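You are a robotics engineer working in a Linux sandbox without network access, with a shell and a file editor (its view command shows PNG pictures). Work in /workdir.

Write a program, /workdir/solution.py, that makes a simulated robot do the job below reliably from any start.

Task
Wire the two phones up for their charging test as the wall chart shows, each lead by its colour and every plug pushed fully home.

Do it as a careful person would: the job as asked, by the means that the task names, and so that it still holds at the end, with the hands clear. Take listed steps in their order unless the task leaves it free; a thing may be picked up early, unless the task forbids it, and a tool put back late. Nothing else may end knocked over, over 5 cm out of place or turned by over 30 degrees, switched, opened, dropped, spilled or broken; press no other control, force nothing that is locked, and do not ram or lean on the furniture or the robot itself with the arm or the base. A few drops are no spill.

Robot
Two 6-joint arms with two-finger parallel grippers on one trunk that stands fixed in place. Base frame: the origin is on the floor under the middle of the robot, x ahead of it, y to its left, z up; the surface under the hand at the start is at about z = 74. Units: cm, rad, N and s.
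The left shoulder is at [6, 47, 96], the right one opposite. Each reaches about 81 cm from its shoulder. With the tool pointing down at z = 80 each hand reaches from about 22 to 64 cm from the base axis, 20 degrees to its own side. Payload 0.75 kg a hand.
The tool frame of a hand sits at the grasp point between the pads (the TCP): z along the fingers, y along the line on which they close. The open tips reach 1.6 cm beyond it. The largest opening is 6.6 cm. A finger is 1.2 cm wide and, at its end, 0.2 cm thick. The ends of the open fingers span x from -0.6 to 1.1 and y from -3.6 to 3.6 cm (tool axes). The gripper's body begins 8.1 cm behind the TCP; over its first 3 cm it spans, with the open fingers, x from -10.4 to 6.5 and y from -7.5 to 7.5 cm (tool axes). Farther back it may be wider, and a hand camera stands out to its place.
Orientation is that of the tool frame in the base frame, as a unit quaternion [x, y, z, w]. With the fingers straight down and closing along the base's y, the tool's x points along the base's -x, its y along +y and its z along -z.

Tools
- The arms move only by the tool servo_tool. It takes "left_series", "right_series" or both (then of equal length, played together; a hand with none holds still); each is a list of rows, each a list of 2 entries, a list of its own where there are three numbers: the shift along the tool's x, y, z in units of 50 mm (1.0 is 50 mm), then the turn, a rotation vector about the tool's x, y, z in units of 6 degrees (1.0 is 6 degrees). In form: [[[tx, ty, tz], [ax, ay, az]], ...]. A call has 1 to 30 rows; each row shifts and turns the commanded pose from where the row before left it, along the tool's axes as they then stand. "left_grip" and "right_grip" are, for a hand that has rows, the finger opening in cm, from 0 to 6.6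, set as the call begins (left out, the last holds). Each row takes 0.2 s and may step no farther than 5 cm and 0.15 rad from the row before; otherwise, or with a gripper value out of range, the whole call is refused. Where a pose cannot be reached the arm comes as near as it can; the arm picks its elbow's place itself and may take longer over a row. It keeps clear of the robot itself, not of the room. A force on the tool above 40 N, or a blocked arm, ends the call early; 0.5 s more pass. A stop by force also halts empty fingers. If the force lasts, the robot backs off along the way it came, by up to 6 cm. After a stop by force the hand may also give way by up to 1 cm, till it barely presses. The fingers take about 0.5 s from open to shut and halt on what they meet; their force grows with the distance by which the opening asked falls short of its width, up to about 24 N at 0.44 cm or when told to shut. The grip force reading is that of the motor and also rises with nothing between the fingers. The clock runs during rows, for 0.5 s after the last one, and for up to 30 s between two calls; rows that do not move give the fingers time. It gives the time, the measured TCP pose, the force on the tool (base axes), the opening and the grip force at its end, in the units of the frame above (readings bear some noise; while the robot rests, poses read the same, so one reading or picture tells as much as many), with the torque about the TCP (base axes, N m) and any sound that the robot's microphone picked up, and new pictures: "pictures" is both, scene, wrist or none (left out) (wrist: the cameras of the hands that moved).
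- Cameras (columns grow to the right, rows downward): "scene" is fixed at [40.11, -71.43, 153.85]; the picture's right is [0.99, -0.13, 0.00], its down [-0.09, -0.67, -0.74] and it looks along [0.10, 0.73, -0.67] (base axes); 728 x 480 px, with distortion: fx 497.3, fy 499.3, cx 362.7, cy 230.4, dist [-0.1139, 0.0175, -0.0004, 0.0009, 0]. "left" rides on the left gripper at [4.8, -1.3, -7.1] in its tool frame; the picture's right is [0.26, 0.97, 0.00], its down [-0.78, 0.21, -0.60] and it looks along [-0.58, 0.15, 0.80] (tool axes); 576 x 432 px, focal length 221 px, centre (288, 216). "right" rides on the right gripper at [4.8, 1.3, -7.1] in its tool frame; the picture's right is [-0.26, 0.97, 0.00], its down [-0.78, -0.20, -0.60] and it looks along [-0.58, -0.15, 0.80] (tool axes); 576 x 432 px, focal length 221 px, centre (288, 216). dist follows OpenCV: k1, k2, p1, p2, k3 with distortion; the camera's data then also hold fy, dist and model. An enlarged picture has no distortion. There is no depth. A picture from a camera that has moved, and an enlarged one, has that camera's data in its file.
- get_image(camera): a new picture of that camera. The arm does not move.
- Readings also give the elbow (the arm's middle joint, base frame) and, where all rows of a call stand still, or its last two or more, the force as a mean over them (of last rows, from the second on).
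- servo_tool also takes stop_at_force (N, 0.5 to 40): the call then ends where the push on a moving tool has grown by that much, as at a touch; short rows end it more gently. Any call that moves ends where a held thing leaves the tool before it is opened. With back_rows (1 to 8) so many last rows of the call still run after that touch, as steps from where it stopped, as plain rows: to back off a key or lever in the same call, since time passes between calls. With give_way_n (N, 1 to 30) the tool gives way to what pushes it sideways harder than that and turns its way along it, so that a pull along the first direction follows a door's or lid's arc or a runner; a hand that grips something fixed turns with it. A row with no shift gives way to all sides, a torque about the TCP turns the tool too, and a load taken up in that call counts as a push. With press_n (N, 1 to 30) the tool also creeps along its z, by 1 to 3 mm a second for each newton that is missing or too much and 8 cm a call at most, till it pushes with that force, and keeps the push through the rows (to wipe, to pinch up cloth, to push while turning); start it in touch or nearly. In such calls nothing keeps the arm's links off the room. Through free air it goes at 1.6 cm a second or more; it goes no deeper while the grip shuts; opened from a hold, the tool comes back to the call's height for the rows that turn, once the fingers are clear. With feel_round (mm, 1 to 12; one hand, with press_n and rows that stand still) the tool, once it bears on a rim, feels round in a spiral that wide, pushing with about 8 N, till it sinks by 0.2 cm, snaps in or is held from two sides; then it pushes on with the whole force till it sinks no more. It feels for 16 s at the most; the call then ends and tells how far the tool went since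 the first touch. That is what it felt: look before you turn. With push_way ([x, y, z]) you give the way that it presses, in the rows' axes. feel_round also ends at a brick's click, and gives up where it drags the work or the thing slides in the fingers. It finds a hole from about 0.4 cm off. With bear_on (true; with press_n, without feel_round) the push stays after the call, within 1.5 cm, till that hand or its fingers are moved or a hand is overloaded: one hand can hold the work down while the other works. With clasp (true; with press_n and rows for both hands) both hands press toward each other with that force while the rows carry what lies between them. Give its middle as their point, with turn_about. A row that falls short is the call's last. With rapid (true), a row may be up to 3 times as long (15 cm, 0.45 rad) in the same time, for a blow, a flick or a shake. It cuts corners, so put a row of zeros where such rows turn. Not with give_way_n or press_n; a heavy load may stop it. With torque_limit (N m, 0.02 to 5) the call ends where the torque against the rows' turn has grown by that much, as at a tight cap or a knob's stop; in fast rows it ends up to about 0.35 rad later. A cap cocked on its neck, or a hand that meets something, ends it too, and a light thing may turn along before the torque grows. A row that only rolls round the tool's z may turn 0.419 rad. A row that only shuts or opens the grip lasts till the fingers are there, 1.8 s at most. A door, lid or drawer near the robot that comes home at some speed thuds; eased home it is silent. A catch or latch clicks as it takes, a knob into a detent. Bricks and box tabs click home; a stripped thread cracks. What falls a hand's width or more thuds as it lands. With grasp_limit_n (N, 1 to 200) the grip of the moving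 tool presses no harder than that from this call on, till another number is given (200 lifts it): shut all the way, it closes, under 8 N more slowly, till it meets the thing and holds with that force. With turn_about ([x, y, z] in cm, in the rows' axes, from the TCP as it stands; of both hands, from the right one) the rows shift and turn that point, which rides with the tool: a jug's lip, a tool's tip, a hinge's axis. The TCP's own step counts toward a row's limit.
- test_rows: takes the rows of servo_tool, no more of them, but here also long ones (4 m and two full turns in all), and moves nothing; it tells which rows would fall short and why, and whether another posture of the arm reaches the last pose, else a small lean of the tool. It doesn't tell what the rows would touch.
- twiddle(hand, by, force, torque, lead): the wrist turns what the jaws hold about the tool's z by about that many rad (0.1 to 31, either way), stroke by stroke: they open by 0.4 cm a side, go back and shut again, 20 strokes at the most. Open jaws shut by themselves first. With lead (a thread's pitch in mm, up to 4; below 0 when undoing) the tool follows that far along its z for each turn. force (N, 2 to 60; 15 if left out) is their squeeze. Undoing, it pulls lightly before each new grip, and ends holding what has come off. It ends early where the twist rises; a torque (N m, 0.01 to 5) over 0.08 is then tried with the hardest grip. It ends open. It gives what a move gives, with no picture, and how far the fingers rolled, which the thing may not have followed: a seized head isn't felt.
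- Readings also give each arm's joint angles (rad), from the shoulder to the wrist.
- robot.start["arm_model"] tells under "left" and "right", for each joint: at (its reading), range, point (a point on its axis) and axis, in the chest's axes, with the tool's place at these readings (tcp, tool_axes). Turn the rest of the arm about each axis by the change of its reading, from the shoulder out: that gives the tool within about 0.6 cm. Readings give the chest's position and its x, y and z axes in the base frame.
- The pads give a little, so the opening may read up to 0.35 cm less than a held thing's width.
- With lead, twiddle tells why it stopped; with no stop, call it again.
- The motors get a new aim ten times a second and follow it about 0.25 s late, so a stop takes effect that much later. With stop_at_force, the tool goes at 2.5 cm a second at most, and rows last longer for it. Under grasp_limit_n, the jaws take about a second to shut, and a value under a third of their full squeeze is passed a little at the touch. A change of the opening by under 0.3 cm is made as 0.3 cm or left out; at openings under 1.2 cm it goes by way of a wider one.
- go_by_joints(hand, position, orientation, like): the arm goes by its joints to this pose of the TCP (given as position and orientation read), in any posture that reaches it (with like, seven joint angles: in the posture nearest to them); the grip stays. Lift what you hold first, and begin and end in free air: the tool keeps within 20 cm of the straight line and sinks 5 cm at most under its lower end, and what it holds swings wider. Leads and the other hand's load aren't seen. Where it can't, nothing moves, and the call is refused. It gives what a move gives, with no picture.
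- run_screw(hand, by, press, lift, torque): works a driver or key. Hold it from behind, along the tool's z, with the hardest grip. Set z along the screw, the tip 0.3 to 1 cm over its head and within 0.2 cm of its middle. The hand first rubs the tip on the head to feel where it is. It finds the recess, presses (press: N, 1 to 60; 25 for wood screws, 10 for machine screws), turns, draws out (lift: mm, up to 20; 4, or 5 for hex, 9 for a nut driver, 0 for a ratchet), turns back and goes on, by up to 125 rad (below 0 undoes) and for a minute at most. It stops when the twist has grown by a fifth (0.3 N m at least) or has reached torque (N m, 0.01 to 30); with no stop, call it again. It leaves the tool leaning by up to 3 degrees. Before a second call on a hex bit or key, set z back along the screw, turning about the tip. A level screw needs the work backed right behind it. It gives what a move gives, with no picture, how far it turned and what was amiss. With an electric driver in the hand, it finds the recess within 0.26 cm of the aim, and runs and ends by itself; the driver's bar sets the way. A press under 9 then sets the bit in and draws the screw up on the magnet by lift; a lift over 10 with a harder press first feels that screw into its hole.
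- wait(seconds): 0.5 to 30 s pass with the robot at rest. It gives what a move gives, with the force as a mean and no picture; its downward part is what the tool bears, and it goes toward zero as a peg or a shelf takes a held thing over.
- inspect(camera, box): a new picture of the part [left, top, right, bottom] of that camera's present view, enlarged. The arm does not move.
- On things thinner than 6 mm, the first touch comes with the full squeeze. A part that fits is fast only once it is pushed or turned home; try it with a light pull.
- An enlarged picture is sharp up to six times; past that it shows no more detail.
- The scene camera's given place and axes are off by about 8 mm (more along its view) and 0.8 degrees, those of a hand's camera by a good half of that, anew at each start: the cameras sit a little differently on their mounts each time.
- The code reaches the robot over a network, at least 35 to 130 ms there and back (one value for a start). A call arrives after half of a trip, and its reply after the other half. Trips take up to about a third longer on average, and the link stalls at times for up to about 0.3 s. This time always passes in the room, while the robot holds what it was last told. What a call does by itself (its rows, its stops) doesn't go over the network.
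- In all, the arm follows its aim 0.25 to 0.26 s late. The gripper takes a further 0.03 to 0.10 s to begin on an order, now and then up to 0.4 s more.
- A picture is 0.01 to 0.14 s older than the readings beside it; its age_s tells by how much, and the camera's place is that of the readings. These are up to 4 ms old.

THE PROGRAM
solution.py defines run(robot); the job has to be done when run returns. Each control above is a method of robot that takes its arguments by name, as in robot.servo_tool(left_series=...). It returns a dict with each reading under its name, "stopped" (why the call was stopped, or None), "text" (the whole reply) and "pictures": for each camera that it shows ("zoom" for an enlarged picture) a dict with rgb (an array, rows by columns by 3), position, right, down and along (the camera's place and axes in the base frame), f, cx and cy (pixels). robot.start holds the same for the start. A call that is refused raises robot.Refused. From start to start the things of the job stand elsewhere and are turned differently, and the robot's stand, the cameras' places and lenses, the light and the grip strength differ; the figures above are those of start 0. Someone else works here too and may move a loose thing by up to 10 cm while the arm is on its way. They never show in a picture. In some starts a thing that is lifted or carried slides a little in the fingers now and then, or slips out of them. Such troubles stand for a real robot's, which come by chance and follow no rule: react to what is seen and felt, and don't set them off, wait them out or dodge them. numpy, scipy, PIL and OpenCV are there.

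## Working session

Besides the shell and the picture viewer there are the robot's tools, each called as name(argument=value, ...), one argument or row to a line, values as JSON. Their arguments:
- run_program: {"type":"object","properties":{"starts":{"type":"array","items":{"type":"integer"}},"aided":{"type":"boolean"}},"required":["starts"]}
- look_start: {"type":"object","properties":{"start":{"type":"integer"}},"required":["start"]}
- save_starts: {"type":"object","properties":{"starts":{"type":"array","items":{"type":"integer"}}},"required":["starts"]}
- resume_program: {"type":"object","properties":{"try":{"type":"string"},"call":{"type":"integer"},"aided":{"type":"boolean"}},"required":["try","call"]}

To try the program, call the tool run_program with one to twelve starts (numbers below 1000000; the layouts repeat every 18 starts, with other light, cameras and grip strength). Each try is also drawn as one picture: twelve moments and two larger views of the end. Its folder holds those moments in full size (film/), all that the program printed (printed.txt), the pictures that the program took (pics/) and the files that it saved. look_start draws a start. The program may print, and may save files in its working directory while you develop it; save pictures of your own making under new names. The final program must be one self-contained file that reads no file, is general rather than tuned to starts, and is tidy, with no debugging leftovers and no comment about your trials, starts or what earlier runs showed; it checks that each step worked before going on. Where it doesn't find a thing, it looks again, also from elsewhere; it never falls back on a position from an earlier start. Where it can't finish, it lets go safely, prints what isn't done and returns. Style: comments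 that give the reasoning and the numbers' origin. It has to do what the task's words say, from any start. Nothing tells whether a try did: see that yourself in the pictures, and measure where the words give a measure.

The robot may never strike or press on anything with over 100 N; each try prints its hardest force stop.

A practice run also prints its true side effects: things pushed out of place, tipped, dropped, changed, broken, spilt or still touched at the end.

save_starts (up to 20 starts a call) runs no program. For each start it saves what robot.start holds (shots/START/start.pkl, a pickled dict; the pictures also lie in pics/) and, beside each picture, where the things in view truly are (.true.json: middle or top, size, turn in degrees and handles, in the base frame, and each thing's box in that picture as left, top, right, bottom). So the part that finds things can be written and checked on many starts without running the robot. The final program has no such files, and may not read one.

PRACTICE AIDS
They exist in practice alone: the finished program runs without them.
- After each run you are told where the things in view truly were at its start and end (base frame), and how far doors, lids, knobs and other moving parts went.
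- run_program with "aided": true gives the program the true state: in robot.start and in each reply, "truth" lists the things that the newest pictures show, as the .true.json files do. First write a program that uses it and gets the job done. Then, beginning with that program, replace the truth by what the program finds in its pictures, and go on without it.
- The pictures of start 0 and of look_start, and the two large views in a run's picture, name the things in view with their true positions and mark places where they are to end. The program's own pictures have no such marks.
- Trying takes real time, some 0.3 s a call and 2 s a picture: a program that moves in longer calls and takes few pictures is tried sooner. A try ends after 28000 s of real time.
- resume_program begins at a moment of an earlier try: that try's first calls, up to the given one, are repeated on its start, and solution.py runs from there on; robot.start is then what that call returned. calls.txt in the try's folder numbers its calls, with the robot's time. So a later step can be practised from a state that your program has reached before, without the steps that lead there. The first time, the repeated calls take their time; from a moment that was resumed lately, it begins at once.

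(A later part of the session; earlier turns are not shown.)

```bash
cd /workdir && bash tools/build.sh && bash tools/final.sh /tmp/final.py; wc -l src/*.py /tmp/final.py; cat tools/final.sh tools/build.sh
```

```text
undefined set()
unused [] []
attrs never read set()
self-attrs undefined set()
long []
    90 src/10_geom.py
   245 src/20_view.py
   188 src/30_shapes.py
   146 src/35_finding.py
   130 src/38_bench.py
   285 src/40_arm.py
   540 src/50_hand.py
   157 src/55_overview.py
   315 src/60_job.py
  2064 /tmp/final.py
  4160 total
#!/bin/bash
cd /workdir; cat src/[0-9]*.py | grep -v '#dev$' > ${1:-solution.py}; python3 -m py_compile ${1:-solution.py}; python3 tools/lint.py ${1:-solution.py}
#!/bin/bash
cd /workdir; cat src/[0-9]*.py tools/dev.py "$@" > solution.py
python3 -m py_compile solution.py
```

```bash
cd /workdir && cat src/60_job.py
```

```text
# ---------------------------------------------------------------------------
# The job.
# ---------------------------------------------------------------------------


def wall_chart(supply, meter, holder):
    """The leads' ends in pairs, each with its socket."""
    ends = [End("red", BANANA, meter, "PLUS"), End("red", BANANA, supply, "PLUS"),
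            End("black", BANANA, supply, "MINUS"), End("black", BANANA, meter, "MINUS"),
            End("blue", WIDE, meter, "OUT B"), End("blue", SMALL, holder, "blue phone"),
            End("white", WIDE, meter, "OUT A"), End("white", SMALL, holder, "white phone")]
    for index, end in enumerate(ends):
        end.partner = ends[index ^ 1]
    return ends


def fit_offsets(hands, devices, sightings):
    """Set the joints' offsets and the devices' poses so that the sightings agree. Gives how far each still misses.

    The joints read up to 6 degrees wrong, which puts the hand up to 4 cm off.
    But the devices stand still and level on the table, whichever hand sees
    them from wherever. A sighting is (hand, device, told pose, joint readings,
    device's pose in the tool's frame), and should be good to 0.2 cm and 0.7 degrees.
    """
    def misses(values):
        for hand, offsets in zip(hands, values[:12].reshape(2, 6)):
            hand.set_offsets(offsets)
        for device, (x, y, degrees) in zip(devices, values[12:].reshape(-1, 3)):
            device.pose = upright(x, y, TABLE, degrees)
        return np.array([twist(inverse(device.pose @ middle) @ told @ hand.chain.slant(angles) @ seen @ middle)
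                         for hand, device, told, angles, seen in sightings]) / spread(0.2, 0.7)

    middle = shift(z=4)
    first = np.r_[np.zeros(12), np.ravel([(*device.pose[:2, 3], heading(device.pose)) for device in devices])]
    best = least_squares(lambda values: np.r_[values[:12] / np.radians(3), misses(values).ravel()], first,
                         loss="soft_l1", x_scale="jac").x
    return np.abs(misses(best)).max(1)


# The hand's (pitch, yaw, roll) in degrees for sighting the meter and its own device, spread over those of the work.
METER_SIGHTS = ((48, -20, 0), (72, 0, 0), (58, 15, -25), (60, -25, 30))
OWN_SIGHTS = ((46, 0, 0), (64, -20, 20))
MOST_SETBACKS = 6


class Job:
    def __init__(self, robot):
        self.devices = supply, self.meter, holder = [Device(name) for name in ("supply", "meter", "holder")]
        self.ends = wall_chart(*self.devices)
        self.hands = left, right = [Hand(robot, side, self.devices) for side in ("left", "right")]
        left.twin, right.twin = right, left
        # Each hand watches over the leads between the meter and the device on its own side.
        self.own = {left: supply, right: holder}
        self.watcher = right  # the hand on whose side the work goes on
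        self.calibrated = False
        self.end = None  # the end in hand

    def use(self, hand):
        """Only one arm moves about over the bench at a time."""
        hand.twin.park()
        hand.parked = False
        return hand

    def waiting(self):
        return [end for end in self.ends if not end.home and end.setbacks < MOST_SETBACKS]

    # -- Finding --------------------------------------------------------------

    def calibrate(self):
        """Find the devices and the arms' offsets, and once more if the sightings do not agree."""
        for _ in range(2):
            sightings = []
            for hand in self.hands:
                self.use(hand).survey([self.meter, self.own[hand]])
                for device, sights in ((self.meter, METER_SIGHTS), (self.own[hand], OWN_SIGHTS)):
                    seen = [hand.sight(device, *angles) for angles in sights if device.sure]
                    sightings += [(hand, device, *sighting) for sighting in seen if sighting]
            self.survey()
            note_sightings(self, sightings)  #dev
            if all(sum(sighting[0] is hand for sighting in sightings) >= 3 for hand in self.hands):
                misses = fit_offsets(self.hands, self.devices, sightings)
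                note(None, "CALIBRATED", misses, *(np.degrees(hand.chain.offsets) for hand in self.hands), *(six(d.pose) for d in self.devices))  #dev
                self.calibrated = np.percentile(misses, 80) < 3.5
                if self.calibrated:
                    return
        raise Setback("the devices cannot be made out well enough")

    def survey(self):
        """Find the devices that are in doubt. What the nearer hand cannot find, the other looks for."""
        for anything in (False, True):
            for hand in (self.watcher, self.watcher.twin):
                missing = [device for device in self.devices
                           if not device.sure and (anything or device in (self.meter, self.own[hand]))]
                if missing:
                    self.use(hand).survey(missing)
        for device in self.devices:
            if device.pose is None:
                raise Setback(f"the {device.name} is not to be seen")
            device.level()
            device.sure = True

    # -- Choosing -------------------------------------------------------------

    def options(self, hand):
        """The waiting ends on this hand's side whose plugs it sees: (hindrance, end, overview)."""
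        ends = [end for end in self.waiting() if self.own[hand] in (end.device, end.partner.device)]
        middle = (self.meter.pose[1, 3] + self.own[hand].pose[1, 3]) / 2
        for x, aside in ((39.5, 0), (46, 0), (32, 0), (42, -14), (42, 14)) if ends else ():
            overview = Overview(self.use(hand), self.ends, x, middle + aside * hand.sign)
            seen = [end for end in ends if end in overview.plugs]
            if seen:
                note(hand, "OPTIONS", [(e.colour, e.device.name, int(overview.hindrance(e))) for e in seen])  #dev
                return [(overview.hindrance(end) + 0.6 * end.setbacks, end, overview) for end in seen]
        for end in ends:
            end.setbacks += 2
            end.trouble = "the plug is not to be seen"
            # It may have stayed in the socket's mouth at the last try. The check at the end will show that.
            end.home = end.hand is not None and end.setbacks < MOST_SETBACKS
        return []

    def ways(self, hand, end):
        """The ways in which this hand can put this end in, with the other one's help at the meter.

        Each is (merit, pitch, roll), the best first. Under 40 degrees of pitch
        the hand's camera would sweep the table.
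        """
        ways, helper = [], hand.twin
        holds = helper.holds(self.meter) if end.device is self.meter else None
        for end.roll in (0, -15, 15, -30, 30) if end.shape.round else (0,):
            for pitch in range(40, 77, 6):
                merit = hand.putting_merit(end, pitch)
                if merit > 0 and holds:
                    hold_merit, _ = helper.best_hold(end, end.socket() @ end.grip(pitch), holds)
                    merit = np.sqrt(merit) * (0.1 + hold_merit)
                if merit > 0:
                    ways.append((merit, pitch, end.roll))
        end.roll = 0
        return sorted(ways, reverse=True)

    def best_way(self, end, ways, plug):
        """Of both hands' ways, the best for a plug that lies at `plug`: (merit, hand, pitch, roll)."""
        best = (0.0, None, 0, 0)
        for hand in self.hands:
            takings = {}
            for merit, pitch, roll in ways[hand]:
                if merit > best[0]:
                    if pitch not in takings:
                        takings[pitch] = np.sqrt(max(0.0, hand.taking_merit(plug @ end.grip(pitch))))
                    if merit * takings[pitch] > best[0]:
                        best = (merit * takings[pitch], hand, pitch, roll)
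        return best

    # -- Doing ----------------------------------------------------------------

    def seat(self, hand, end, push):
        """Run `push` on the held plug, with the other hand on the meter if it goes there, and let go."""
        end.hand, helper, hold = hand, hand.twin, None
        if end.device is self.meter:
            _, hold = helper.best_hold(end, end.socket() @ inverse(hand.held), helper.holds(self.meter))
        try:
            if hold is not None:
                helper.hold_down(hold)
            push(end)
            end.home = True
        finally:
            hand.relax()
            if not end.home:
                hand.draw_out(end)
            if hold is not None:
                helper.release()
        hand.let_go(end)

    def plug_in(self, hand, end, overview):
        plug = overview.plugs[end]
        try:
            plug = self.use(hand).grasp(end, plug, end.pitch)
            hand.lift()
            hand.check_grip(end)
            hand.bring(end)
            self.seat(hand, end, hand.put_in)
        finally:
            if hand.held is not None:
                # A bare spot gives the next try a better start.
                hand.put_down(end, next((place for place in overview.spots_for(end, 0)
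                                         if hand.taking_merit(place @ end.grip(end.pitch)) > 0.1), plug))

    def lay_aside(self, end, overview, places, will_do=lambda place: True):
        """Move a plug to the first of these places that will do, with whichever hand can."""
        self.end, plug = end, overview.plugs[end]
        end.moves += 1
        # Upright fingers have their whole ends at one height, which a high grip needs.
        high = overview.crowded[end] or end.snagged
        pitches = (82, 72, 90, 64, 56, 48, 40) if high else (64, 56, 76, 88, 48, 40)
        grips = [(hand, pitch) for hand in (overview.hand, overview.hand.twin) for pitch in pitches
                 if hand.taking_merit(plug @ end.grip(pitch)) > 0.05]
        for place in filter(will_do, places):
            for hand, pitch in grips:
                if hand.taking_merit(place @ end.grip(pitch)) > 0.1:
                    note(hand, "ASIDE", end, six(plug), six(place), pitch, high)  #dev
                    try:
                        self.use(hand).grasp(end, plug, pitch, high)
                        hand.lift(3.0 if high else 0.0)
                    finally:
                        if hand.held is not None:
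                            hand.put_down(end, place)
                    return
        for behind, pitch, _ in () if grips else spots((3, 5, 7), (56, 72), 0):
            for hand in (overview.hand, overview.hand.twin):
                grip = shift(x=-behind) @ end.grip(pitch)
                if hand.taking_merit(plug @ grip) > 0.05:
                    note(hand, "DRAW", end, six(plug), behind, pitch)  #dev
                    return self.use(hand).draw_back(end, plug, grip)
        raise Setback("the plug cannot be reached")

    def connect(self, end, overview):
        """Put this end's plug in, or else clear the way for that."""
        self.end, covered, tangle = end, overview.covered_by(end), overview.tangle()
        if tangle:
            upper = overview.upper(*tangle)
            return self.lay_aside(upper, overview, overview.spots_for(upper, 0))
        if overview.hemmed_in(end):
            return self.lay_aside(end, overview, overview.spots_for(end, 0))
        if covered:
            return self.lay_aside(covered[0], overview, overview.spots_for(covered[0], 0, (end, end.partner)))
        ways = {hand: self.ways(hand, end) for hand in self.hands}
        ideal = max((way[0] for way in sum(ways.values(), [])), default=0)
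        merit, hand, end.pitch, end.roll = self.best_way(end, ways, overview.plugs[end])
        note(overview.hand, "PLAN", end, merit, hand and hand.side, end.pitch, end.roll, ideal)  #dev
        # A way that is far worse than the ideal one is not worth the move that it saves.
        if merit > 0.4 * ideal / (1 + end.moves):
            return self.plug_in(hand, end, overview)
        if not ideal or end.moves > 4:
            raise Setback("the socket cannot be reached with the plug")
        end.roll = 0

        def will_do(place):
            # Let go, the plug swings away from its partner by up to 40 degrees as the lead straightens.
            swung = place @ turn("z", 35 * overview.side(end))
            return all(self.best_way(end, ways, plug)[0] > 0.5 * ideal for plug in (place, swung))
        return self.lay_aside(end, overview, overview.spots_for(end, 1), will_do)

    def step(self):
        """Do the least hindered end, staying on one side of the bench while that goes well."""
        if not self.calibrated:
            self.calibrate()
        self.survey()
        options = []
        for hand in (self.watcher, self.watcher.twin):
            if not any(option[0] == 0 for option in options):
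                options += self.options(hand)
        if options:
            _, end, overview = min(options, key=lambda option: option[0])
            self.watcher = overview.hand
            self.connect(end, overview)

    def check(self, end):
        """Look whether this plug is still home and square, and push it home again if it is not. True if it was."""
        self.survey()
        self.end, hand = end, self.use(end.hand)
        depths = []
        for seen in (hand.see_seated(end, nearer) for nearer in (0, 3)):
            if seen is not None:
                # The depth is seen to 0.1 cm, and a cord's pull leans a USB plug that is home by some degrees.
                if seen[0, 3] > -0.15 and seen[0, 0] > np.cos(np.radians(9)):
                    return True
                depths.append(seen[0, 3])
        end.trouble = "it has come loose"
        end.setbacks += 1
        if depths:
            hand.grasp_at_socket(end, np.mean(depths))
        end.home = False
        try:
            if depths:
                self.seat(hand, end, hand.put_back_in)
        finally:
            if hand.held is not None:
                hand.put_down(end, end.device.pose @ shift(-8, end.place[1, 3], end.shape.height / 2))
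        return False

    def attempt(self, action, *arguments):
        """Run one step. After a setback the devices are sought anew, as one of them may have been moved."""
        self.end = None
        try:
            return action(*arguments)
        except Setback as setback:
            note(self.hands[0], "SETBACK", self.end, setback)  #dev
            for end in [self.end] if self.end else self.waiting():
                end.setbacks += 1
                end.trouble = str(setback)
            for device in self.devices:
                device.sure = False
            return False

    def do(self):
        for _ in range(4):
            while self.waiting():
                self.attempt(self.step)
            seated = sorted((end for end in self.ends if end.home),
                            key=lambda end: (end.hand.parked, end.socket()[1, 3]))
            doubtful = [end for end in seated if not self.attempt(self.check, end)]
            if not doubtful:
                break
        for hand in self.hands:
            self.attempt(hand.park)
        for end in self.ends:
            if not end.home or end in doubtful:
                print(f"Not done: {end}: {end.trouble}.")


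def run(robot):
    robot = Log(robot)  #dev
    Job(robot).do()
    finish(robot)  #dev
```

```bash
cd /workdir && cat src/50_hand.py
```

```text
# ---------------------------------------------------------------------------
# A hand at work.
# ---------------------------------------------------------------------------

DOWN = np.array([0.0, 0.0, -1.0])
PAD_GIVE = 0.1  # by so much the opening reads less than a held plug's width
CARRY_HEIGHT = 7.0  # of a plug's axis: over the plugs that are in, yet no long fall if it slips
WIGGLE = (3, -3, 3, -3)  # degrees of roll during a push, which take off some of the friction
LOOKOUT_HEIGHT = 11.0  # from here the camera sees the row of sockets under the shut fingers

# The hand as balls (x, y, z, radius) in tool axes: the fingers' backs and
# knuckles, the rail that they slide on, the two cameras and the wrist.
HAND_BALLS = np.array(
    [(-0.19 - 0.36 * back, y * (1 + 0.25 * back), 1.6 - back, 0.0) for back in range(7) for y in (-0.8, 0.8)]
    + [(x, y, -6.0, 1.9) for x in (-1, 1) for y in (-1.8, 1.8)] + [(0, y, -9.8, 2.2) for y in (-5.4, -2, 2, 5.4)]
    + [(4.8, 0, -8.5, 1.9), (-8.2, 0, -10, 2.6), (-4.5, 0, -11, 2.3), (0, 0, -13, 3.5), (0, 0, -19, 3.5)])
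BULKY = HAND_BALLS[:, 3] > 0
# Points on and between the backs of the fingers, when they are open for a plug.
OPEN_FINGERS = np.array([(-0.19 - 0.36 * back, y * (1.7 + 0.33 * back), 1.6 - back)
                         for back in range(7) for y in np.linspace(-1, 1, 7)])


def hands_apart(tools, other):
    """The gaps (cm) between a hand at each of these poses and the other one."""
    middles = carry_all(tools, HAND_BALLS[:, :3])
    return np.min([np.linalg.norm(middles - middle, axis=-1) - HAND_BALLS[:, 3] - radius
                   for middle, radius in zip(carry(other, HAND_BALLS[:, :3]), HAND_BALLS[:, 3])], axis=(0, -1))


class Hand(Arm):
    """An arm at work on the bench.

    Its readings stay some millimetres off, differently in each posture. So the
    last steps are steered by close views that hold both the plug and its goal.
    """

    def __init__(self, robot, side, devices):
        super().__init__(robot, side)
        self.find_mount(robot.start["pictures"][side])
        self.devices = devices
        self.sign = 1 if side == "left" else -1
        self.parking = shift(28, 38 * self.sign, 104) @ hand_axes(90)
        self.ready = self.joints_for(shift(35, 15 * self.sign, 98) @ hand_axes(90))
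        self.parked = False
        self.held = None  # the plug's pose in the tool's frame
        self.drag = np.zeros(6)  # the load that the joints' friction alone shows
        self.pressing = np.zeros(6)  # the force and torque last asked for
        self.way_back = []

    # -- Getting about --------------------------------------------------------

    def go(self, *targets, **options):
        if not self.travel(*targets, **options):
            raise Setback("the arm was held up on its way")

    def rise(self):
        """Back away from the devices and up, from wherever the hand is."""
        x, _, z = self.tool[:3, 3]
        if z < 92:
            back = shift(x=-min(3.0, max(0.0, x - 40))) @ self.tool
            # On the table the fingers would rake up cords.
            clear = shift(z=1.0 if z < TABLE + 3 else 0.0)
            self.move(clear @ self.tool, shift(z=1.5) @ clear @ back, shift(x=-1, z=94 - z) @ back, step=2.5)

    def park(self):
        """Go out of the other arm's way. High up, the hand can point down only on its own side of the middle."""
        for _ in range(3):
            if not self.parked:
                self.rise()
                clear = shift(30, self.sign * max(12, self.sign * self.tool[1, 3]), 102) @ hand_axes(90)
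                self.parked = self.travel(clear, self.parking, grip=FULL_OPEN)
        if not self.parked:
            raise Setback(f"the {self.side} arm cannot get out of the way")

    def clearance(self, tools, balls=HAND_BALLS):
        """The least gap (cm) between the hand at this pose, or at each of many, and a device."""
        middles = carry_all(np.asarray(tools), balls[:, :3])
        gaps = []
        for device in self.devices:
            for box in DEVICE_BOXES[device.name]:
                outside = np.maximum(carry(inverse(device.pose), middles) @ box[:, :3].T + box[:, 3], 0)
                gaps.append(np.linalg.norm(outside, axis=-1) - balls[:, 3])
        return np.min(gaps, axis=(0, -1))

    def ease_of(self, *targets):
        """How well the arm can take these poses: 1 at best, 0 or less if it cannot."""
        worst, angles = 1.0, self.ready
        for target in targets:
            if worst > 0:
                angles = self.chain.posture(target, angles)
                worst = min(worst, self.chain.ease(angles))
        return worst

    # -- Looking --------------------------------------------------------------

    def look_from(self, x, y, z, axes):
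        """Bring the camera to this place, or as near as the arm can, and give its whole view."""
        self.rise()
        for nearer in (0, 5, 10, 15, 20):
            target = pose((x - nearer / 2, y + nearer * self.sign, z) - carry(axes, self.mount[:3, 3]), axes[:3, :3])
            if self.ease_of(target) > 0.1:
                self.travel(target, rest=2, grip=FULL_OPEN)
                break
        return self.look()

    def look_down(self, x, y):
        """A view from high above (x, y). The camera is mounted 15 degrees askew, which the hand's roll takes out."""
        return self.look_from(x, y, 111, hand_axes(93) @ turn("z", 15 * self.sign))

    def survey(self, devices):
        """Find these devices, looking at their fronts from the likeliest place first and then from elsewhere."""
        for y in (10, 24, -4, 36, -16):
            missing = [device for device in devices if not device.sure]
            if missing:
                view = self.look_from(29, y * self.sign, 101, hand_axes(58 if y < 15 else 68))
                for device in missing:
                    device.spot(view)

    def sight(self, device, pitch, yaw, roll):
        """Measure a device with the hand turned by these angles to its front, 26 cm off, where nothing is in the way.

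        Gives the joints' readings and the device's pose in the tool's frame, or None.
        """
        device.level()
        facing = device.pose @ shift(z=4) @ turn("z", yaw * self.sign)
        eye = carry(facing @ turn("y", pitch - 10), (-26, 0, 0))
        axes = pose(axes=facing[:3, :3]) @ hand_axes(pitch) @ turn("z", roll * self.sign)
        if device.spot(self.look_from(*eye, axes)):
            view = self.look_at(carry(device.pose, DEVICE_OUTLINES[device.name].points), 1.0)
            if device.renew(view, 0.8):
                return self.told, self.angles, inverse(view.tool) @ device.pose
        return None

    def see_plug(self, end, guess, reach):
        """Look closely for a plug that lies within `reach` cm of `guess`, and give the fit."""
        view = self.look_at(carry(guess, end.shape.box), reach + 0.4)
        # It lies flat on the table, unless a cord lifts one end.
        middle = (-end.shape.length / 2, 0, 0)
        guesses = turned(guess, 8, 1, "z", middle) + turned(guess, 10, 2, "y", middle)[1:]
        fit = best_fit(view, end.outline, end.starts(view, guesses, reach), spread(0.3, (2, 3, 4)), 0.15, True)
        keep(fit); note(self, "plug", six(fit.pose), "off", (fit.pose - guess)[:3, 3], fit.share, fit.count)  #dev
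        if fit.share < 0.5 or fit.count < 20:
            raise Setback("the plug is not where it was")
        return fit

    def check_opening(self, end):
        if abs(self.opening + PAD_GIVE - end.shape.width) > 0.2:
            note(self, "opening", self.opening)  #dev
            raise Setback("the plug is not in the fingers")

    def fit_held(self, view, outline_of, starts, reach):
        """Between flat pads the plug can only slide along them and pivot."""
        trust = spread((reach, reach / 5, reach), (4 * reach, 12 * reach, 4 * reach))
        fit = best_fit(view, outline_of, starts, trust, 0.12, any_colour=True)
        keep(fit)  #dev
        change = inverse(self.held) @ inverse(view.tool) @ fit.pose  #dev
        if np.abs(twist(change) * [1, 1, 1, 3, 3, 3]).max() > 0.12 or fit.share < 0.75: note(self, "held change", six(change), fit.share, fit.count, self.opening)  #dev
        if fit.share > 0.5 and fit.count >= 12:
            self.held = inverse(view.tool) @ fit.pose
        return fit.share > 0.5

    def find_held(self, end):
        """Measure afresh how the plug sits in the fingers, where all of its outline shows. Gives the view."""
        self.check_opening(end)
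        view = self.look_at(carry(self.tool @ self.held, end.shape.box), 0.6)
        guesses = turned(view.tool @ self.held, 4, 6, "y", (-end.shape.length / 2, 0, 0))
        if not self.fit_held(view, end.outline, end.starts(view, guesses, 0.5), 0.4):
            raise Setback("the plug cannot be made out in the fingers")
        return view

    def tip(self, end):
        """The pose of the held plug's tip in the socket's frame."""
        return inverse(end.socket()) @ self.tool @ self.held @ shift(x=end.shape.tip)

    def see_socket(self, end, reach, follow=True):
        """Measure the device anew, `follow` small shifts of the held plug, and give the tip's pose."""
        self.check_opening(end)
        view = self.look_at(np.vstack([carry(self.tool @ self.held, end.shape.box), end.front()]))
        if follow and not self.fit_held(view, end.outline_at_socket, [view.tool @ self.held], 0.15):
            raise Miss("the plug has shifted in the fingers")
        end.device.renew(view, reach, (end.shape, view.tool @ self.held))
        tip = self.tip(end)
        note(self, "tip", six(tip), end.device.fit)  #dev
        return tip

    def see_seated(self, end, nearer):
        """Look at a plug that was put in. Gives its pose in the socket's frame, or None if it is gone."""
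        self.rise()
        lookout = shift(x=nearer) @ self.lookout(end, inverse(end.grip(end.pitch)))
        self.go(shift(z=3) @ lookout, lookout, rest=2, grip=FULL_OPEN)
        end.device.renew(self.look_at(end.front(), 1.5), 2.0)
        view = self.look_at(carry(end.socket(), end.shape.box), 2.5)
        end.device.renew(view, 0.2)
        # Its tip keeps the plug at the socket; it may stand out, and a short tip lets it sag or lean.
        play, fits = 5 / end.shape.tip, []
        trust = spread((0.4, 0.06, 0.06), (3, play, play))
        for out, sag, lean in [(0, 0, 0), *spots((0.1, 0.5 * end.shape.tip), (0, -2 * play), (-2 * play, 0, 2 * play))]:
            guess = end.socket() @ turn("z", lean) @ turn("y", sag) @ shift(x=-out)
            fits.append(fit_outline(view, end.outline_at_socket, guess, trust, 0.25, any_colour=True))
            if fits[-1].share > 0.85:
                break
        fit = max(fits, key=lambda fit: fit.share)
        keep(fit); note(self, "SEATED", end, six(inverse(end.socket()) @ fit.pose), fit.share, fit.count, end.device.fit)  #dev
        return inverse(end.socket()) @ fit.pose if fit.share > 0.55 else None

    # -- Taking a plug --------------------------------------------------------

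    @staticmethod
    def hover(taking):
        """Back along the fingers from a grip: the camera sees little that is straight below the hand."""
        return shift(z=2.5) @ taking @ shift(z=-6.5)

    def taking_merit(self, taking):
        """How good this pose is for taking a plug from the table: 1 at best, 0 or less if impossible."""
        merit, hover = min(1.0, self.clearance(taking) / 2.0), self.hover(taking)
        # A finger that comes down on a plug that is in, or on the first of its cord, levers it loose.
        fingers = carry(taking, OPEN_FINGERS)
        for end in (end for device in self.devices for end in device.ends if end.home):
            root = carry(end.socket(), spots(-np.arange(0.5, 6.1, 0.5), 0, 0))
            merit = min(merit, nearest(fingers[fingers[:, 2] < TABLE + 5], root).min(initial=9) - 0.7)
        return min(merit, self.ease_of(shift(z=8) @ hover, hover, taking)) if merit > 0 else 0.0

    def putting_merit(self, end, pitch):
        """The same for putting the plug in with a grip at this pitch. It sits best in the fingers at 56 degrees."""
        grip = end.grip(pitch)
        seated = end.socket() @ grip
        # Shut on a plug that is home, the fingers are 0.7 cm from the front at best; the rest should keep 2 cm off.
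        merit = min(1.0, self.clearance(seated) / 0.7, self.clearance(shift(x=-2) @ seated, HAND_BALLS[BULKY]) / 2.0)
        if merit > 0:
            merit = min(merit, self.ease_of(self.lookout(end, inverse(grip)), shift(x=-6) @ seated, seated))
        return max(0.0, merit) * (1 - abs(pitch - 56) / 80) * (1 - abs(end.roll) / 120)

    def close_on(self, end, plug, grip, width, way, see, leeway=0.3):
        """Come along `way` to this grip, its height right to `leeway` cm, and shut the fingers on this width.

        see(pose) gives the plug's pose anew.
        """
        aim = pose(-2.2 * way) @ plug @ grip
        for attempt in range(5):
            if not self.arrive(aim, way, 3.0):
                raise Setback("the arm was held up on its way to the plug")
            plug = see(plug)
            ahead, aside, above = carry(inverse(plug) @ self.tool, FINGER_NEAR) - carry(grip, FINGER_NEAR)
            note(self, "take", np.array([ahead, aside, above]), six(inverse(plug) @ self.tool @ inverse(grip)), self.load[:3])  #dev
            # More than 8 N upward is the table, or a cord under the fingers: it is no use to aim lower.
            down = self.load[2] > 8
            if down and above > 1.5:
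                raise Setback("something is in the fingers' way")
            if attempt and abs(ahead) < 0.33 and abs(aside) < 0.5 and (abs(above) < leeway or down and above < 0.55):
                break
            # Aimed a little low, as the table stops the fingers at the right height.
            goal = shift(z=above + 0.15 if down else -leeway / 3) @ plug @ grip
            aim = displaced(self.aim, difference(self.tool, goal))
        self.held = inverse(self.tool) @ plug
        self.held[1, 3] = 0
        if self.load[2] > 11:
            # Fingers that press hard on the mat stick to it as they shut.
            self.move(self.sprung(self.aim, self.load * (1 - 7 / self.load[2])), rest=1)
        if not self.play([], grip=0, rest=5):
            self.play([], grip=0, rest=5)
        # A cord that is caught as well, if only in the plug's rounded corner, adds 0.05 cm or more.
        excess = self.opening + PAD_GIVE - width
        end.snagged = excess > 0.045
        if end.snagged or excess < -0.2:
            note(self, "opening", self.opening)  #dev
            self.let_go(end)
            raise Setback("a cord is caught in the fingers" if end.snagged else "the fingers have missed the plug")
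        return plug

    def come_over(self, end, plug, grip):
        """Bring the open fingers over this grip on the plug that was seen lying at `plug`. Gives its pose anew."""
        hover = self.hover(plug @ grip)
        self.rise()
        self.go(shift(z=8) @ hover, hover, rest=2, grip=end.shape.width + 1.8)
        return self.see_plug(end, plug, 2.0).pose

    def grasp(self, end, plug, pitch, high=False):
        """Take hold of a loose plug. Gives the pose where it was.

        With a `high` grip the fingers' ends pass over a cord that lies beside it.
        """
        def see(last):
            # A black plug shows poorly between the fingers. The last sight of it then stands.
            close = self.see_plug(end, last, 0.6)
            return close.pose if close.share > 0.7 else last
        grip = shift(z=1.2 * CORD_WIDTH * high) @ end.grip(pitch)
        plug = self.come_over(end, plug, grip)
        return self.close_on(end, plug, grip, end.shape.width, DOWN, see, 0.1 if high else 0.3)

    def draw_back(self, end, plug, grip):
        """With this grip on its cord, draw a plug that the fingers cannot get at 7 cm away from the devices."""
        self.close_on(end, self.come_over(end, plug, grip), grip, CORD_WIDTH, DOWN, lambda last: last)
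        self.relax()
        self.move(shift(z=1.2) @ self.aim, shift(x=-7, z=1.2) @ self.aim, step=1.0, rest=2)
        self.let_go(end)

    def grasp_at_socket(self, end, depth):
        """Take hold of a plug whose shoulder is at this depth. Set by the socket, the fingers square the plug."""
        def see(_):
            end.device.renew(self.look_at(end.front()), 1.0)
            return end.socket() @ shift(x=depth)
        grip = end.grip(end.pitch)
        self.play([], grip=end.shape.width + 2.4, rest=2)
        # From behind, which keeps the fingers off the supply's knobs.
        self.close_on(end, end.socket() @ shift(x=depth), grip, end.shape.width, (end.socket() @ grip)[:3, 2], see)

    def check_grip(self, end):
        view = self.find_held(end)
        if overlaid(view, end.shape, view.tool @ self.held):
            raise Setback("another cord lies across the plug")

    def lift(self, back=0.0):
        """Take the gripped plug off the table, first drawing it `back` cm out from under what may lie on it."""
        self.relax()
        out = pose(-back * (self.tool @ self.held)[:3, 0]) @ self.aim
        self.move(shift(z=0.8) @ self.aim, shift(z=1.0) @ out, shift(z=3.2) @ out, step=1.0, rest=2)

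    def carry_to(self, goal):
        """Carry the lifted plug to this pose of the tool, far enough back to pass the devices."""
        lift = max(0.0, TABLE + CARRY_HEIGHT - (self.tool @ self.held)[2, 3])
        balls = np.vstack([HAND_BALLS, np.r_[carry(self.held, (1.0, 0, 0)), 1.0]])
        for back in (0, 3, 6, 9):
            lifted = shift(-min(back, 3), 0, lift) @ self.tool
            between = shift(x=-back) @ displaced(lifted, difference(lifted, goal) / 2)
            way = [lifted, between, goal] if back else [lifted, goal]
            gaps = self.clearance(route(lifted, way, 2.0), balls)
            if gaps.min() > min(3.0, gaps[-1] - 0.3):
                break
        # Tipped down, the wrist stays bent where the arm would otherwise not get through.
        way = [max((tool @ turn("y", degrees) for degrees in (0, 10, 20)),
                   key=lambda tipped: min(0.3, self.ease_of(tipped))) for tool in way[:-1]]
        self.go(*way, goal, step=2.0, rest=2)

    def let_go(self, end):
        """Open the fingers and take them up and back. Going back, the hand drifts sideways by a centimetre."""
        back = -(self.tool @ self.held)[:3, 0]
        self.play([], grip=end.shape.width + 2.4, rest=3)
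        self.held = None
        self.move(pose(0.6 * back) @ shift(z=1.8) @ self.aim, pose(3.5 * back) @ shift(z=5) @ self.aim, rest=2)

    def put_down(self, end, plug):
        """Lay the held plug on the table at this pose. The fingers are opened whatever happens."""
        try:
            if self.opening > 0.3:
                lying = plug @ inverse(self.held)
                self.carry_to(shift(z=CARRY_HEIGHT - 1) @ lying)
                self.move(displaced(self.aim, difference(self.tool, shift(z=0.2) @ lying)), step=1.0, rest=2)
        finally:
            self.let_go(end)

    # -- Putting it in --------------------------------------------------------

    def lookout(self, end, held):
        return end.socket() @ shift(-end.shape.tip - 5.5, 0, LOOKOUT_HEIGHT - end.place[2, 3]) @ inverse(held)

    def tool_at(self, end, depth, offset=(0, 0)):
        """The tool's pose with the plug square to its socket, its tip `depth` cm inside and `offset` (y, z) aside."""
        return end.socket() @ shift(depth - end.shape.tip, *offset) @ inverse(self.held)

    def approach(self, end, depth, offset=(0, 0)):
        if self.clearance(self.tool_at(end, end.shape.tip)) < 0.15:
            raise Setback("the plug has slid too far in the fingers")
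        aim = displaced(self.aim, difference(self.tool, self.tool_at(end, depth, offset)))
        if not self.arrive(aim, end.socket()[:3, 0], 2.0):
            raise Setback("the arm was held up before the socket")

    def bring(self, end):
        """Carry the plug that was just lifted to 4.5 cm before its socket."""
        self.carry_to(self.lookout(end, self.held))
        self.see_socket(end, 2.0, follow=False)
        self.go(self.tool_at(end, -4.5), step=1.5)

    def slip(self, end):
        """The way (y, z of the socket) in which the tip slides over the front when it is driven against it.

        The arm is stiff along itself and soft across, so it gives way sideways.
        """
        rates = end.socket()[:3, :3].T @ self.chain.forward(self.angles)[1][:3]
        give = rates @ (rates / STIFFNESS).T
        return unit(-give[1:, 0] / give[0, 0])

    def sweep(self, end, across):
        """Let the tip slide over the hole, `across` cm beside its middle, so that it drops in.

        The hole leaves 0.5 mm all round, less than the arm can be placed to. A
        slide finds it from 1.2 mm beside its line and anywhere along it.
        Gives the tip's pose in the socket's frame.
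        """
        along = self.slip(end)
        aside = np.array([-along[1], along[0]])
        offset = across * aside - 0.28 * along
        for _ in range(6):
            # Come in by stages: the depth is the least certain of what is seen.
            first = self.tip(end)[0, 3] < -1.5
            self.approach(end, -0.9 if first else -0.45, offset)
            tip = self.see_socket(end, 0.6 if first else 0.4)
            miss = offset - tip[1:3, 3]
            if (abs(miss @ aside) < 0.1 and abs(miss @ along) < 0.16 and -0.7 < tip[0, 3] < -0.1
                    and np.abs(twist(tip)[3:]).max() < np.radians(2)):
                break
        self.drag, axes = self.load, end.socket()[:3, :3]
        steps = np.arange(0.13, 0.85 - tip[0, 3], 0.13)
        self.play([pose(axes @ (step, *(miss * min(1.0, step / 0.4)))) @ self.aim for step in steps], rest=3)
        tip = self.see_socket(end, 0.4)
        note(self, "SWEEP", across, along, tip[:3, 3], axes.T @ (self.load - self.drag)[:3])  #dev
        if np.hypot(*tip[1:3, 3]) > 0.35 or (tip[0, 3] < 0.35 and tip[1:3, 3] @ along > 0.2):
            raise Miss("the tip slid past the hole")
        return tip

    def bear(self, point, force, wiggle=()):
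        """Press with `force` (N) at `point`, beyond the joints' drag. `wiggle`: degrees to roll the wrist by, in turn.

        The readings scatter by 1.5 N, so only part of what they show amiss is made good at a time.
        """
        wanted = self.wrench(point, force)
        aim = self.sprung(self.aim, wanted - self.pressing + 0.6 * (self.pressing + self.load - self.drag))
        self.pressing = wanted
        return self.move(*(aim @ turn("z", degrees) for degrees in wiggle), aim, step=1.2, rest=3)

    def push_home(self, end, tip, enough=17):
        """Push straight, harder by steps, till the plug is heard to snap in, or is seen home under `enough` N.

        A plug snaps at 13 to 16 N, and the supply and the holder slide at about
        17. Leaning down adds to their grip on the mat.
        """
        self.pressing, self.sounds, start = self.drag - self.load, [], end.socket()
        # By 11.5 N a tip that is in the hole has gone on by a quarter of its length; one on the rim has not.
        least = min(tip[0, 3] + 0.14 * end.shape.tip, 0.6 * end.shape.tip)
        for force in (7, 10, 11.5, 13, 14, 15, 16, 17, 18.5, 20, 22):
            # In the hole's mouth the tip is steered to the middle.
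            axes = end.socket()[:3, :3]
            sideways = -axes[:, 1:] @ unit(tip[1:3, 3]) if tip[0, 3] < 0.25 else DOWN
            point = carry(end.socket(), tip[:3, 3])
            went = self.bear(point, force * axes[:, 0] + 2.0 * sideways, WIGGLE)
            if any("snap" in sound for sound in self.sounds):
                note(self, "push", force, tip[:3, 3], end.socket()[:3, :3].T @ (self.load - self.drag)[:3], True)  #dev
                # The catch takes 0.15 cm before the shoulder meets the front.
                self.bear(point, 13 * axes[:, 0] + 2.0 * DOWN, WIGGLE)
                return
            tip = self.see_socket(end, 0.5)
            slid = (inverse(start) @ end.socket())[0, 3]
            note(self, "push", force, tip[:3, 3], end.socket()[:3, :3].T @ (self.load - self.drag)[:3], "slid", slid)  #dev
            # Short of its catch, a plug stands out by 0.2 cm.
            if force >= enough and tip[0, 3] > end.shape.tip - 0.07:
                return
            if slid > 1.0:
                raise Setback("the device slides away before the plug is home")
            if not went or (force > 11 and tip[0, 3] < least) or (force > 8 and tip[0, 3] < 0.12):
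                break
        raise Miss("the plug does not go in")

    def draw_out(self, end):
        """Back off from the socket, to where the plug hangs free."""
        self.relax()
        out = min(self.tip(end)[0, 3], -3.0)
        self.move(displaced(self.aim, difference(self.tool, self.tool_at(end, out))), step=0.7, rest=2)

    def put_in(self, end):
        for across in (0, 0.1, -0.1, 0.19, -0.19, 0.04):
            # From here the plug's shoulder shows against the plain front, below the socket.
            self.approach(end, -2.5)
            self.find_held(end)
            self.see_socket(end, 0.8, follow=False)
            try:
                return self.push_home(end, self.sweep(end, across))
            except Miss as miss:
                note(self, "MISS", miss)  #dev
                self.draw_out(end)
        raise Setback("the plug does not go in")

    def put_back_in(self, end):
        """Push a loosened plug home, or else put it in anew. One that was not out past its catch makes no sound."""
        try:
            self.relax()
            self.drag = np.zeros(6)
            self.push_home(end, self.see_socket(end, 0.6, follow=False), 14)
        except Miss as miss:
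            note(self, "MISS", miss)  #dev
            self.draw_out(end)
            self.put_in(end)

    # -- Holding the meter down -----------------------------------------------

    def holds(self, meter):
        """Tool poses within reach that set the fingers' ends on the meter's top, and their y on the meter."""
        depth, half, height = DEVICE_SIZES["meter"]
        places = spots(np.linspace(2.5, depth - 2, 5), np.linspace(2 - half, half - 2, 9), height)
        points, shoulder = carry(meter.pose, places), self.chain.points[1]
        outward = np.degrees(np.arctan2(*(points.mean(0) - shoulder)[1::-1]))
        tools = []
        for inward, pitch, roll in spots((-15, 0, 15, 30, 45, 60), (20, 30, 42, 55), (-60, -30, 0, 30, 60)):
            axes = turn("z", outward - self.sign * inward) @ hand_axes(pitch) @ turn("z", roll)
            tools += [pose(point, axes[:3, :3]) for point in points - carry(axes, FINGER_NEAR)]
        tools, sides = np.array(tools), np.resize(places[:, 1], len(tools))
        # The wrist is 20 cm behind the TCP; at 60.6 cm from the shoulder the elbow is straight.
        near = np.linalg.norm(tools[:, :3, 3] - 20 * tools[:, :3, 2] - shoulder, axis=1) < 59
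        return tools[near], sides[near]

    def best_hold(self, end, other, holds):
        """Where to press on the meter while the other hand is at `other`: (merit up to 1, tool pose or None).

        The nearer to the plug's line, the less the meter can turn about the fingers.
        """
        tools, sides = holds
        if len(tools):
            gaps = np.minimum(hands_apart(tools, other), 1.5 + self.clearance(tools, HAND_BALLS[BULKY]))
            askew = np.abs(tools[:, 2, 1]) + np.abs(tools[:, 2, 2] + 0.67)
            merits = np.minimum(gaps, 5.0) / 5.0 * (1 - np.abs(sides - end.place[1, 3]) / 50 - askew / 5)
            for index in np.argsort(-merits)[:60]:
                if gaps[index] > 2.0 and self.ease_of(*self.hold_way(tools[index])) > 0.15:
                    self.gap = gaps[index]  #dev
                    return merits[index], tools[index]
        return 0.0, None

    def hold_way(self, tool):
        """From its own side and from above, over the supply's top."""
        above = shift(z=4.0) @ tool
        return [shift(-3, 14 * self.sign, 10) @ above, shift(z=5) @ above @ shift(z=-3), above, tool]

    def hold_down(self, tool):
        """Set the shut fingers on the meter and press down with 20 N, which trebles its grip on the mat."""
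        self.parked = False
        self.way_back = self.hold_way(tool)[-2::-1]
        self.go(*self.way_back[::-1], grip=0, rest=2)
        self.move(displaced(self.aim, difference(self.tool, shift(z=-0.4) @ tool)), step=0.7, rest=2)
        note(self, "hold touch", difference(tool, self.tool)[:3], self.load[:3], self.gap)  #dev
        self.drag, self.pressing = np.zeros(6), -self.load
        for force in (12, 20, 20):
            self.bear(carry(self.tool, FINGER_NEAR), force * DOWN)
        note(self, "hold", difference(tool, self.tool)[:3], self.load[:3])  #dev
        # Farther off its place than this, it could be in the other hand's way.
        if self.load[2] < 12 or np.linalg.norm(difference(tool, self.tool)[:3]) > 1.8:
            raise Setback("the other hand cannot hold the meter down")

    def release(self):
        self.relax()
        self.move(shift(z=3) @ self.aim)
        self.parked = self.travel(*self.way_back, self.parking)
```

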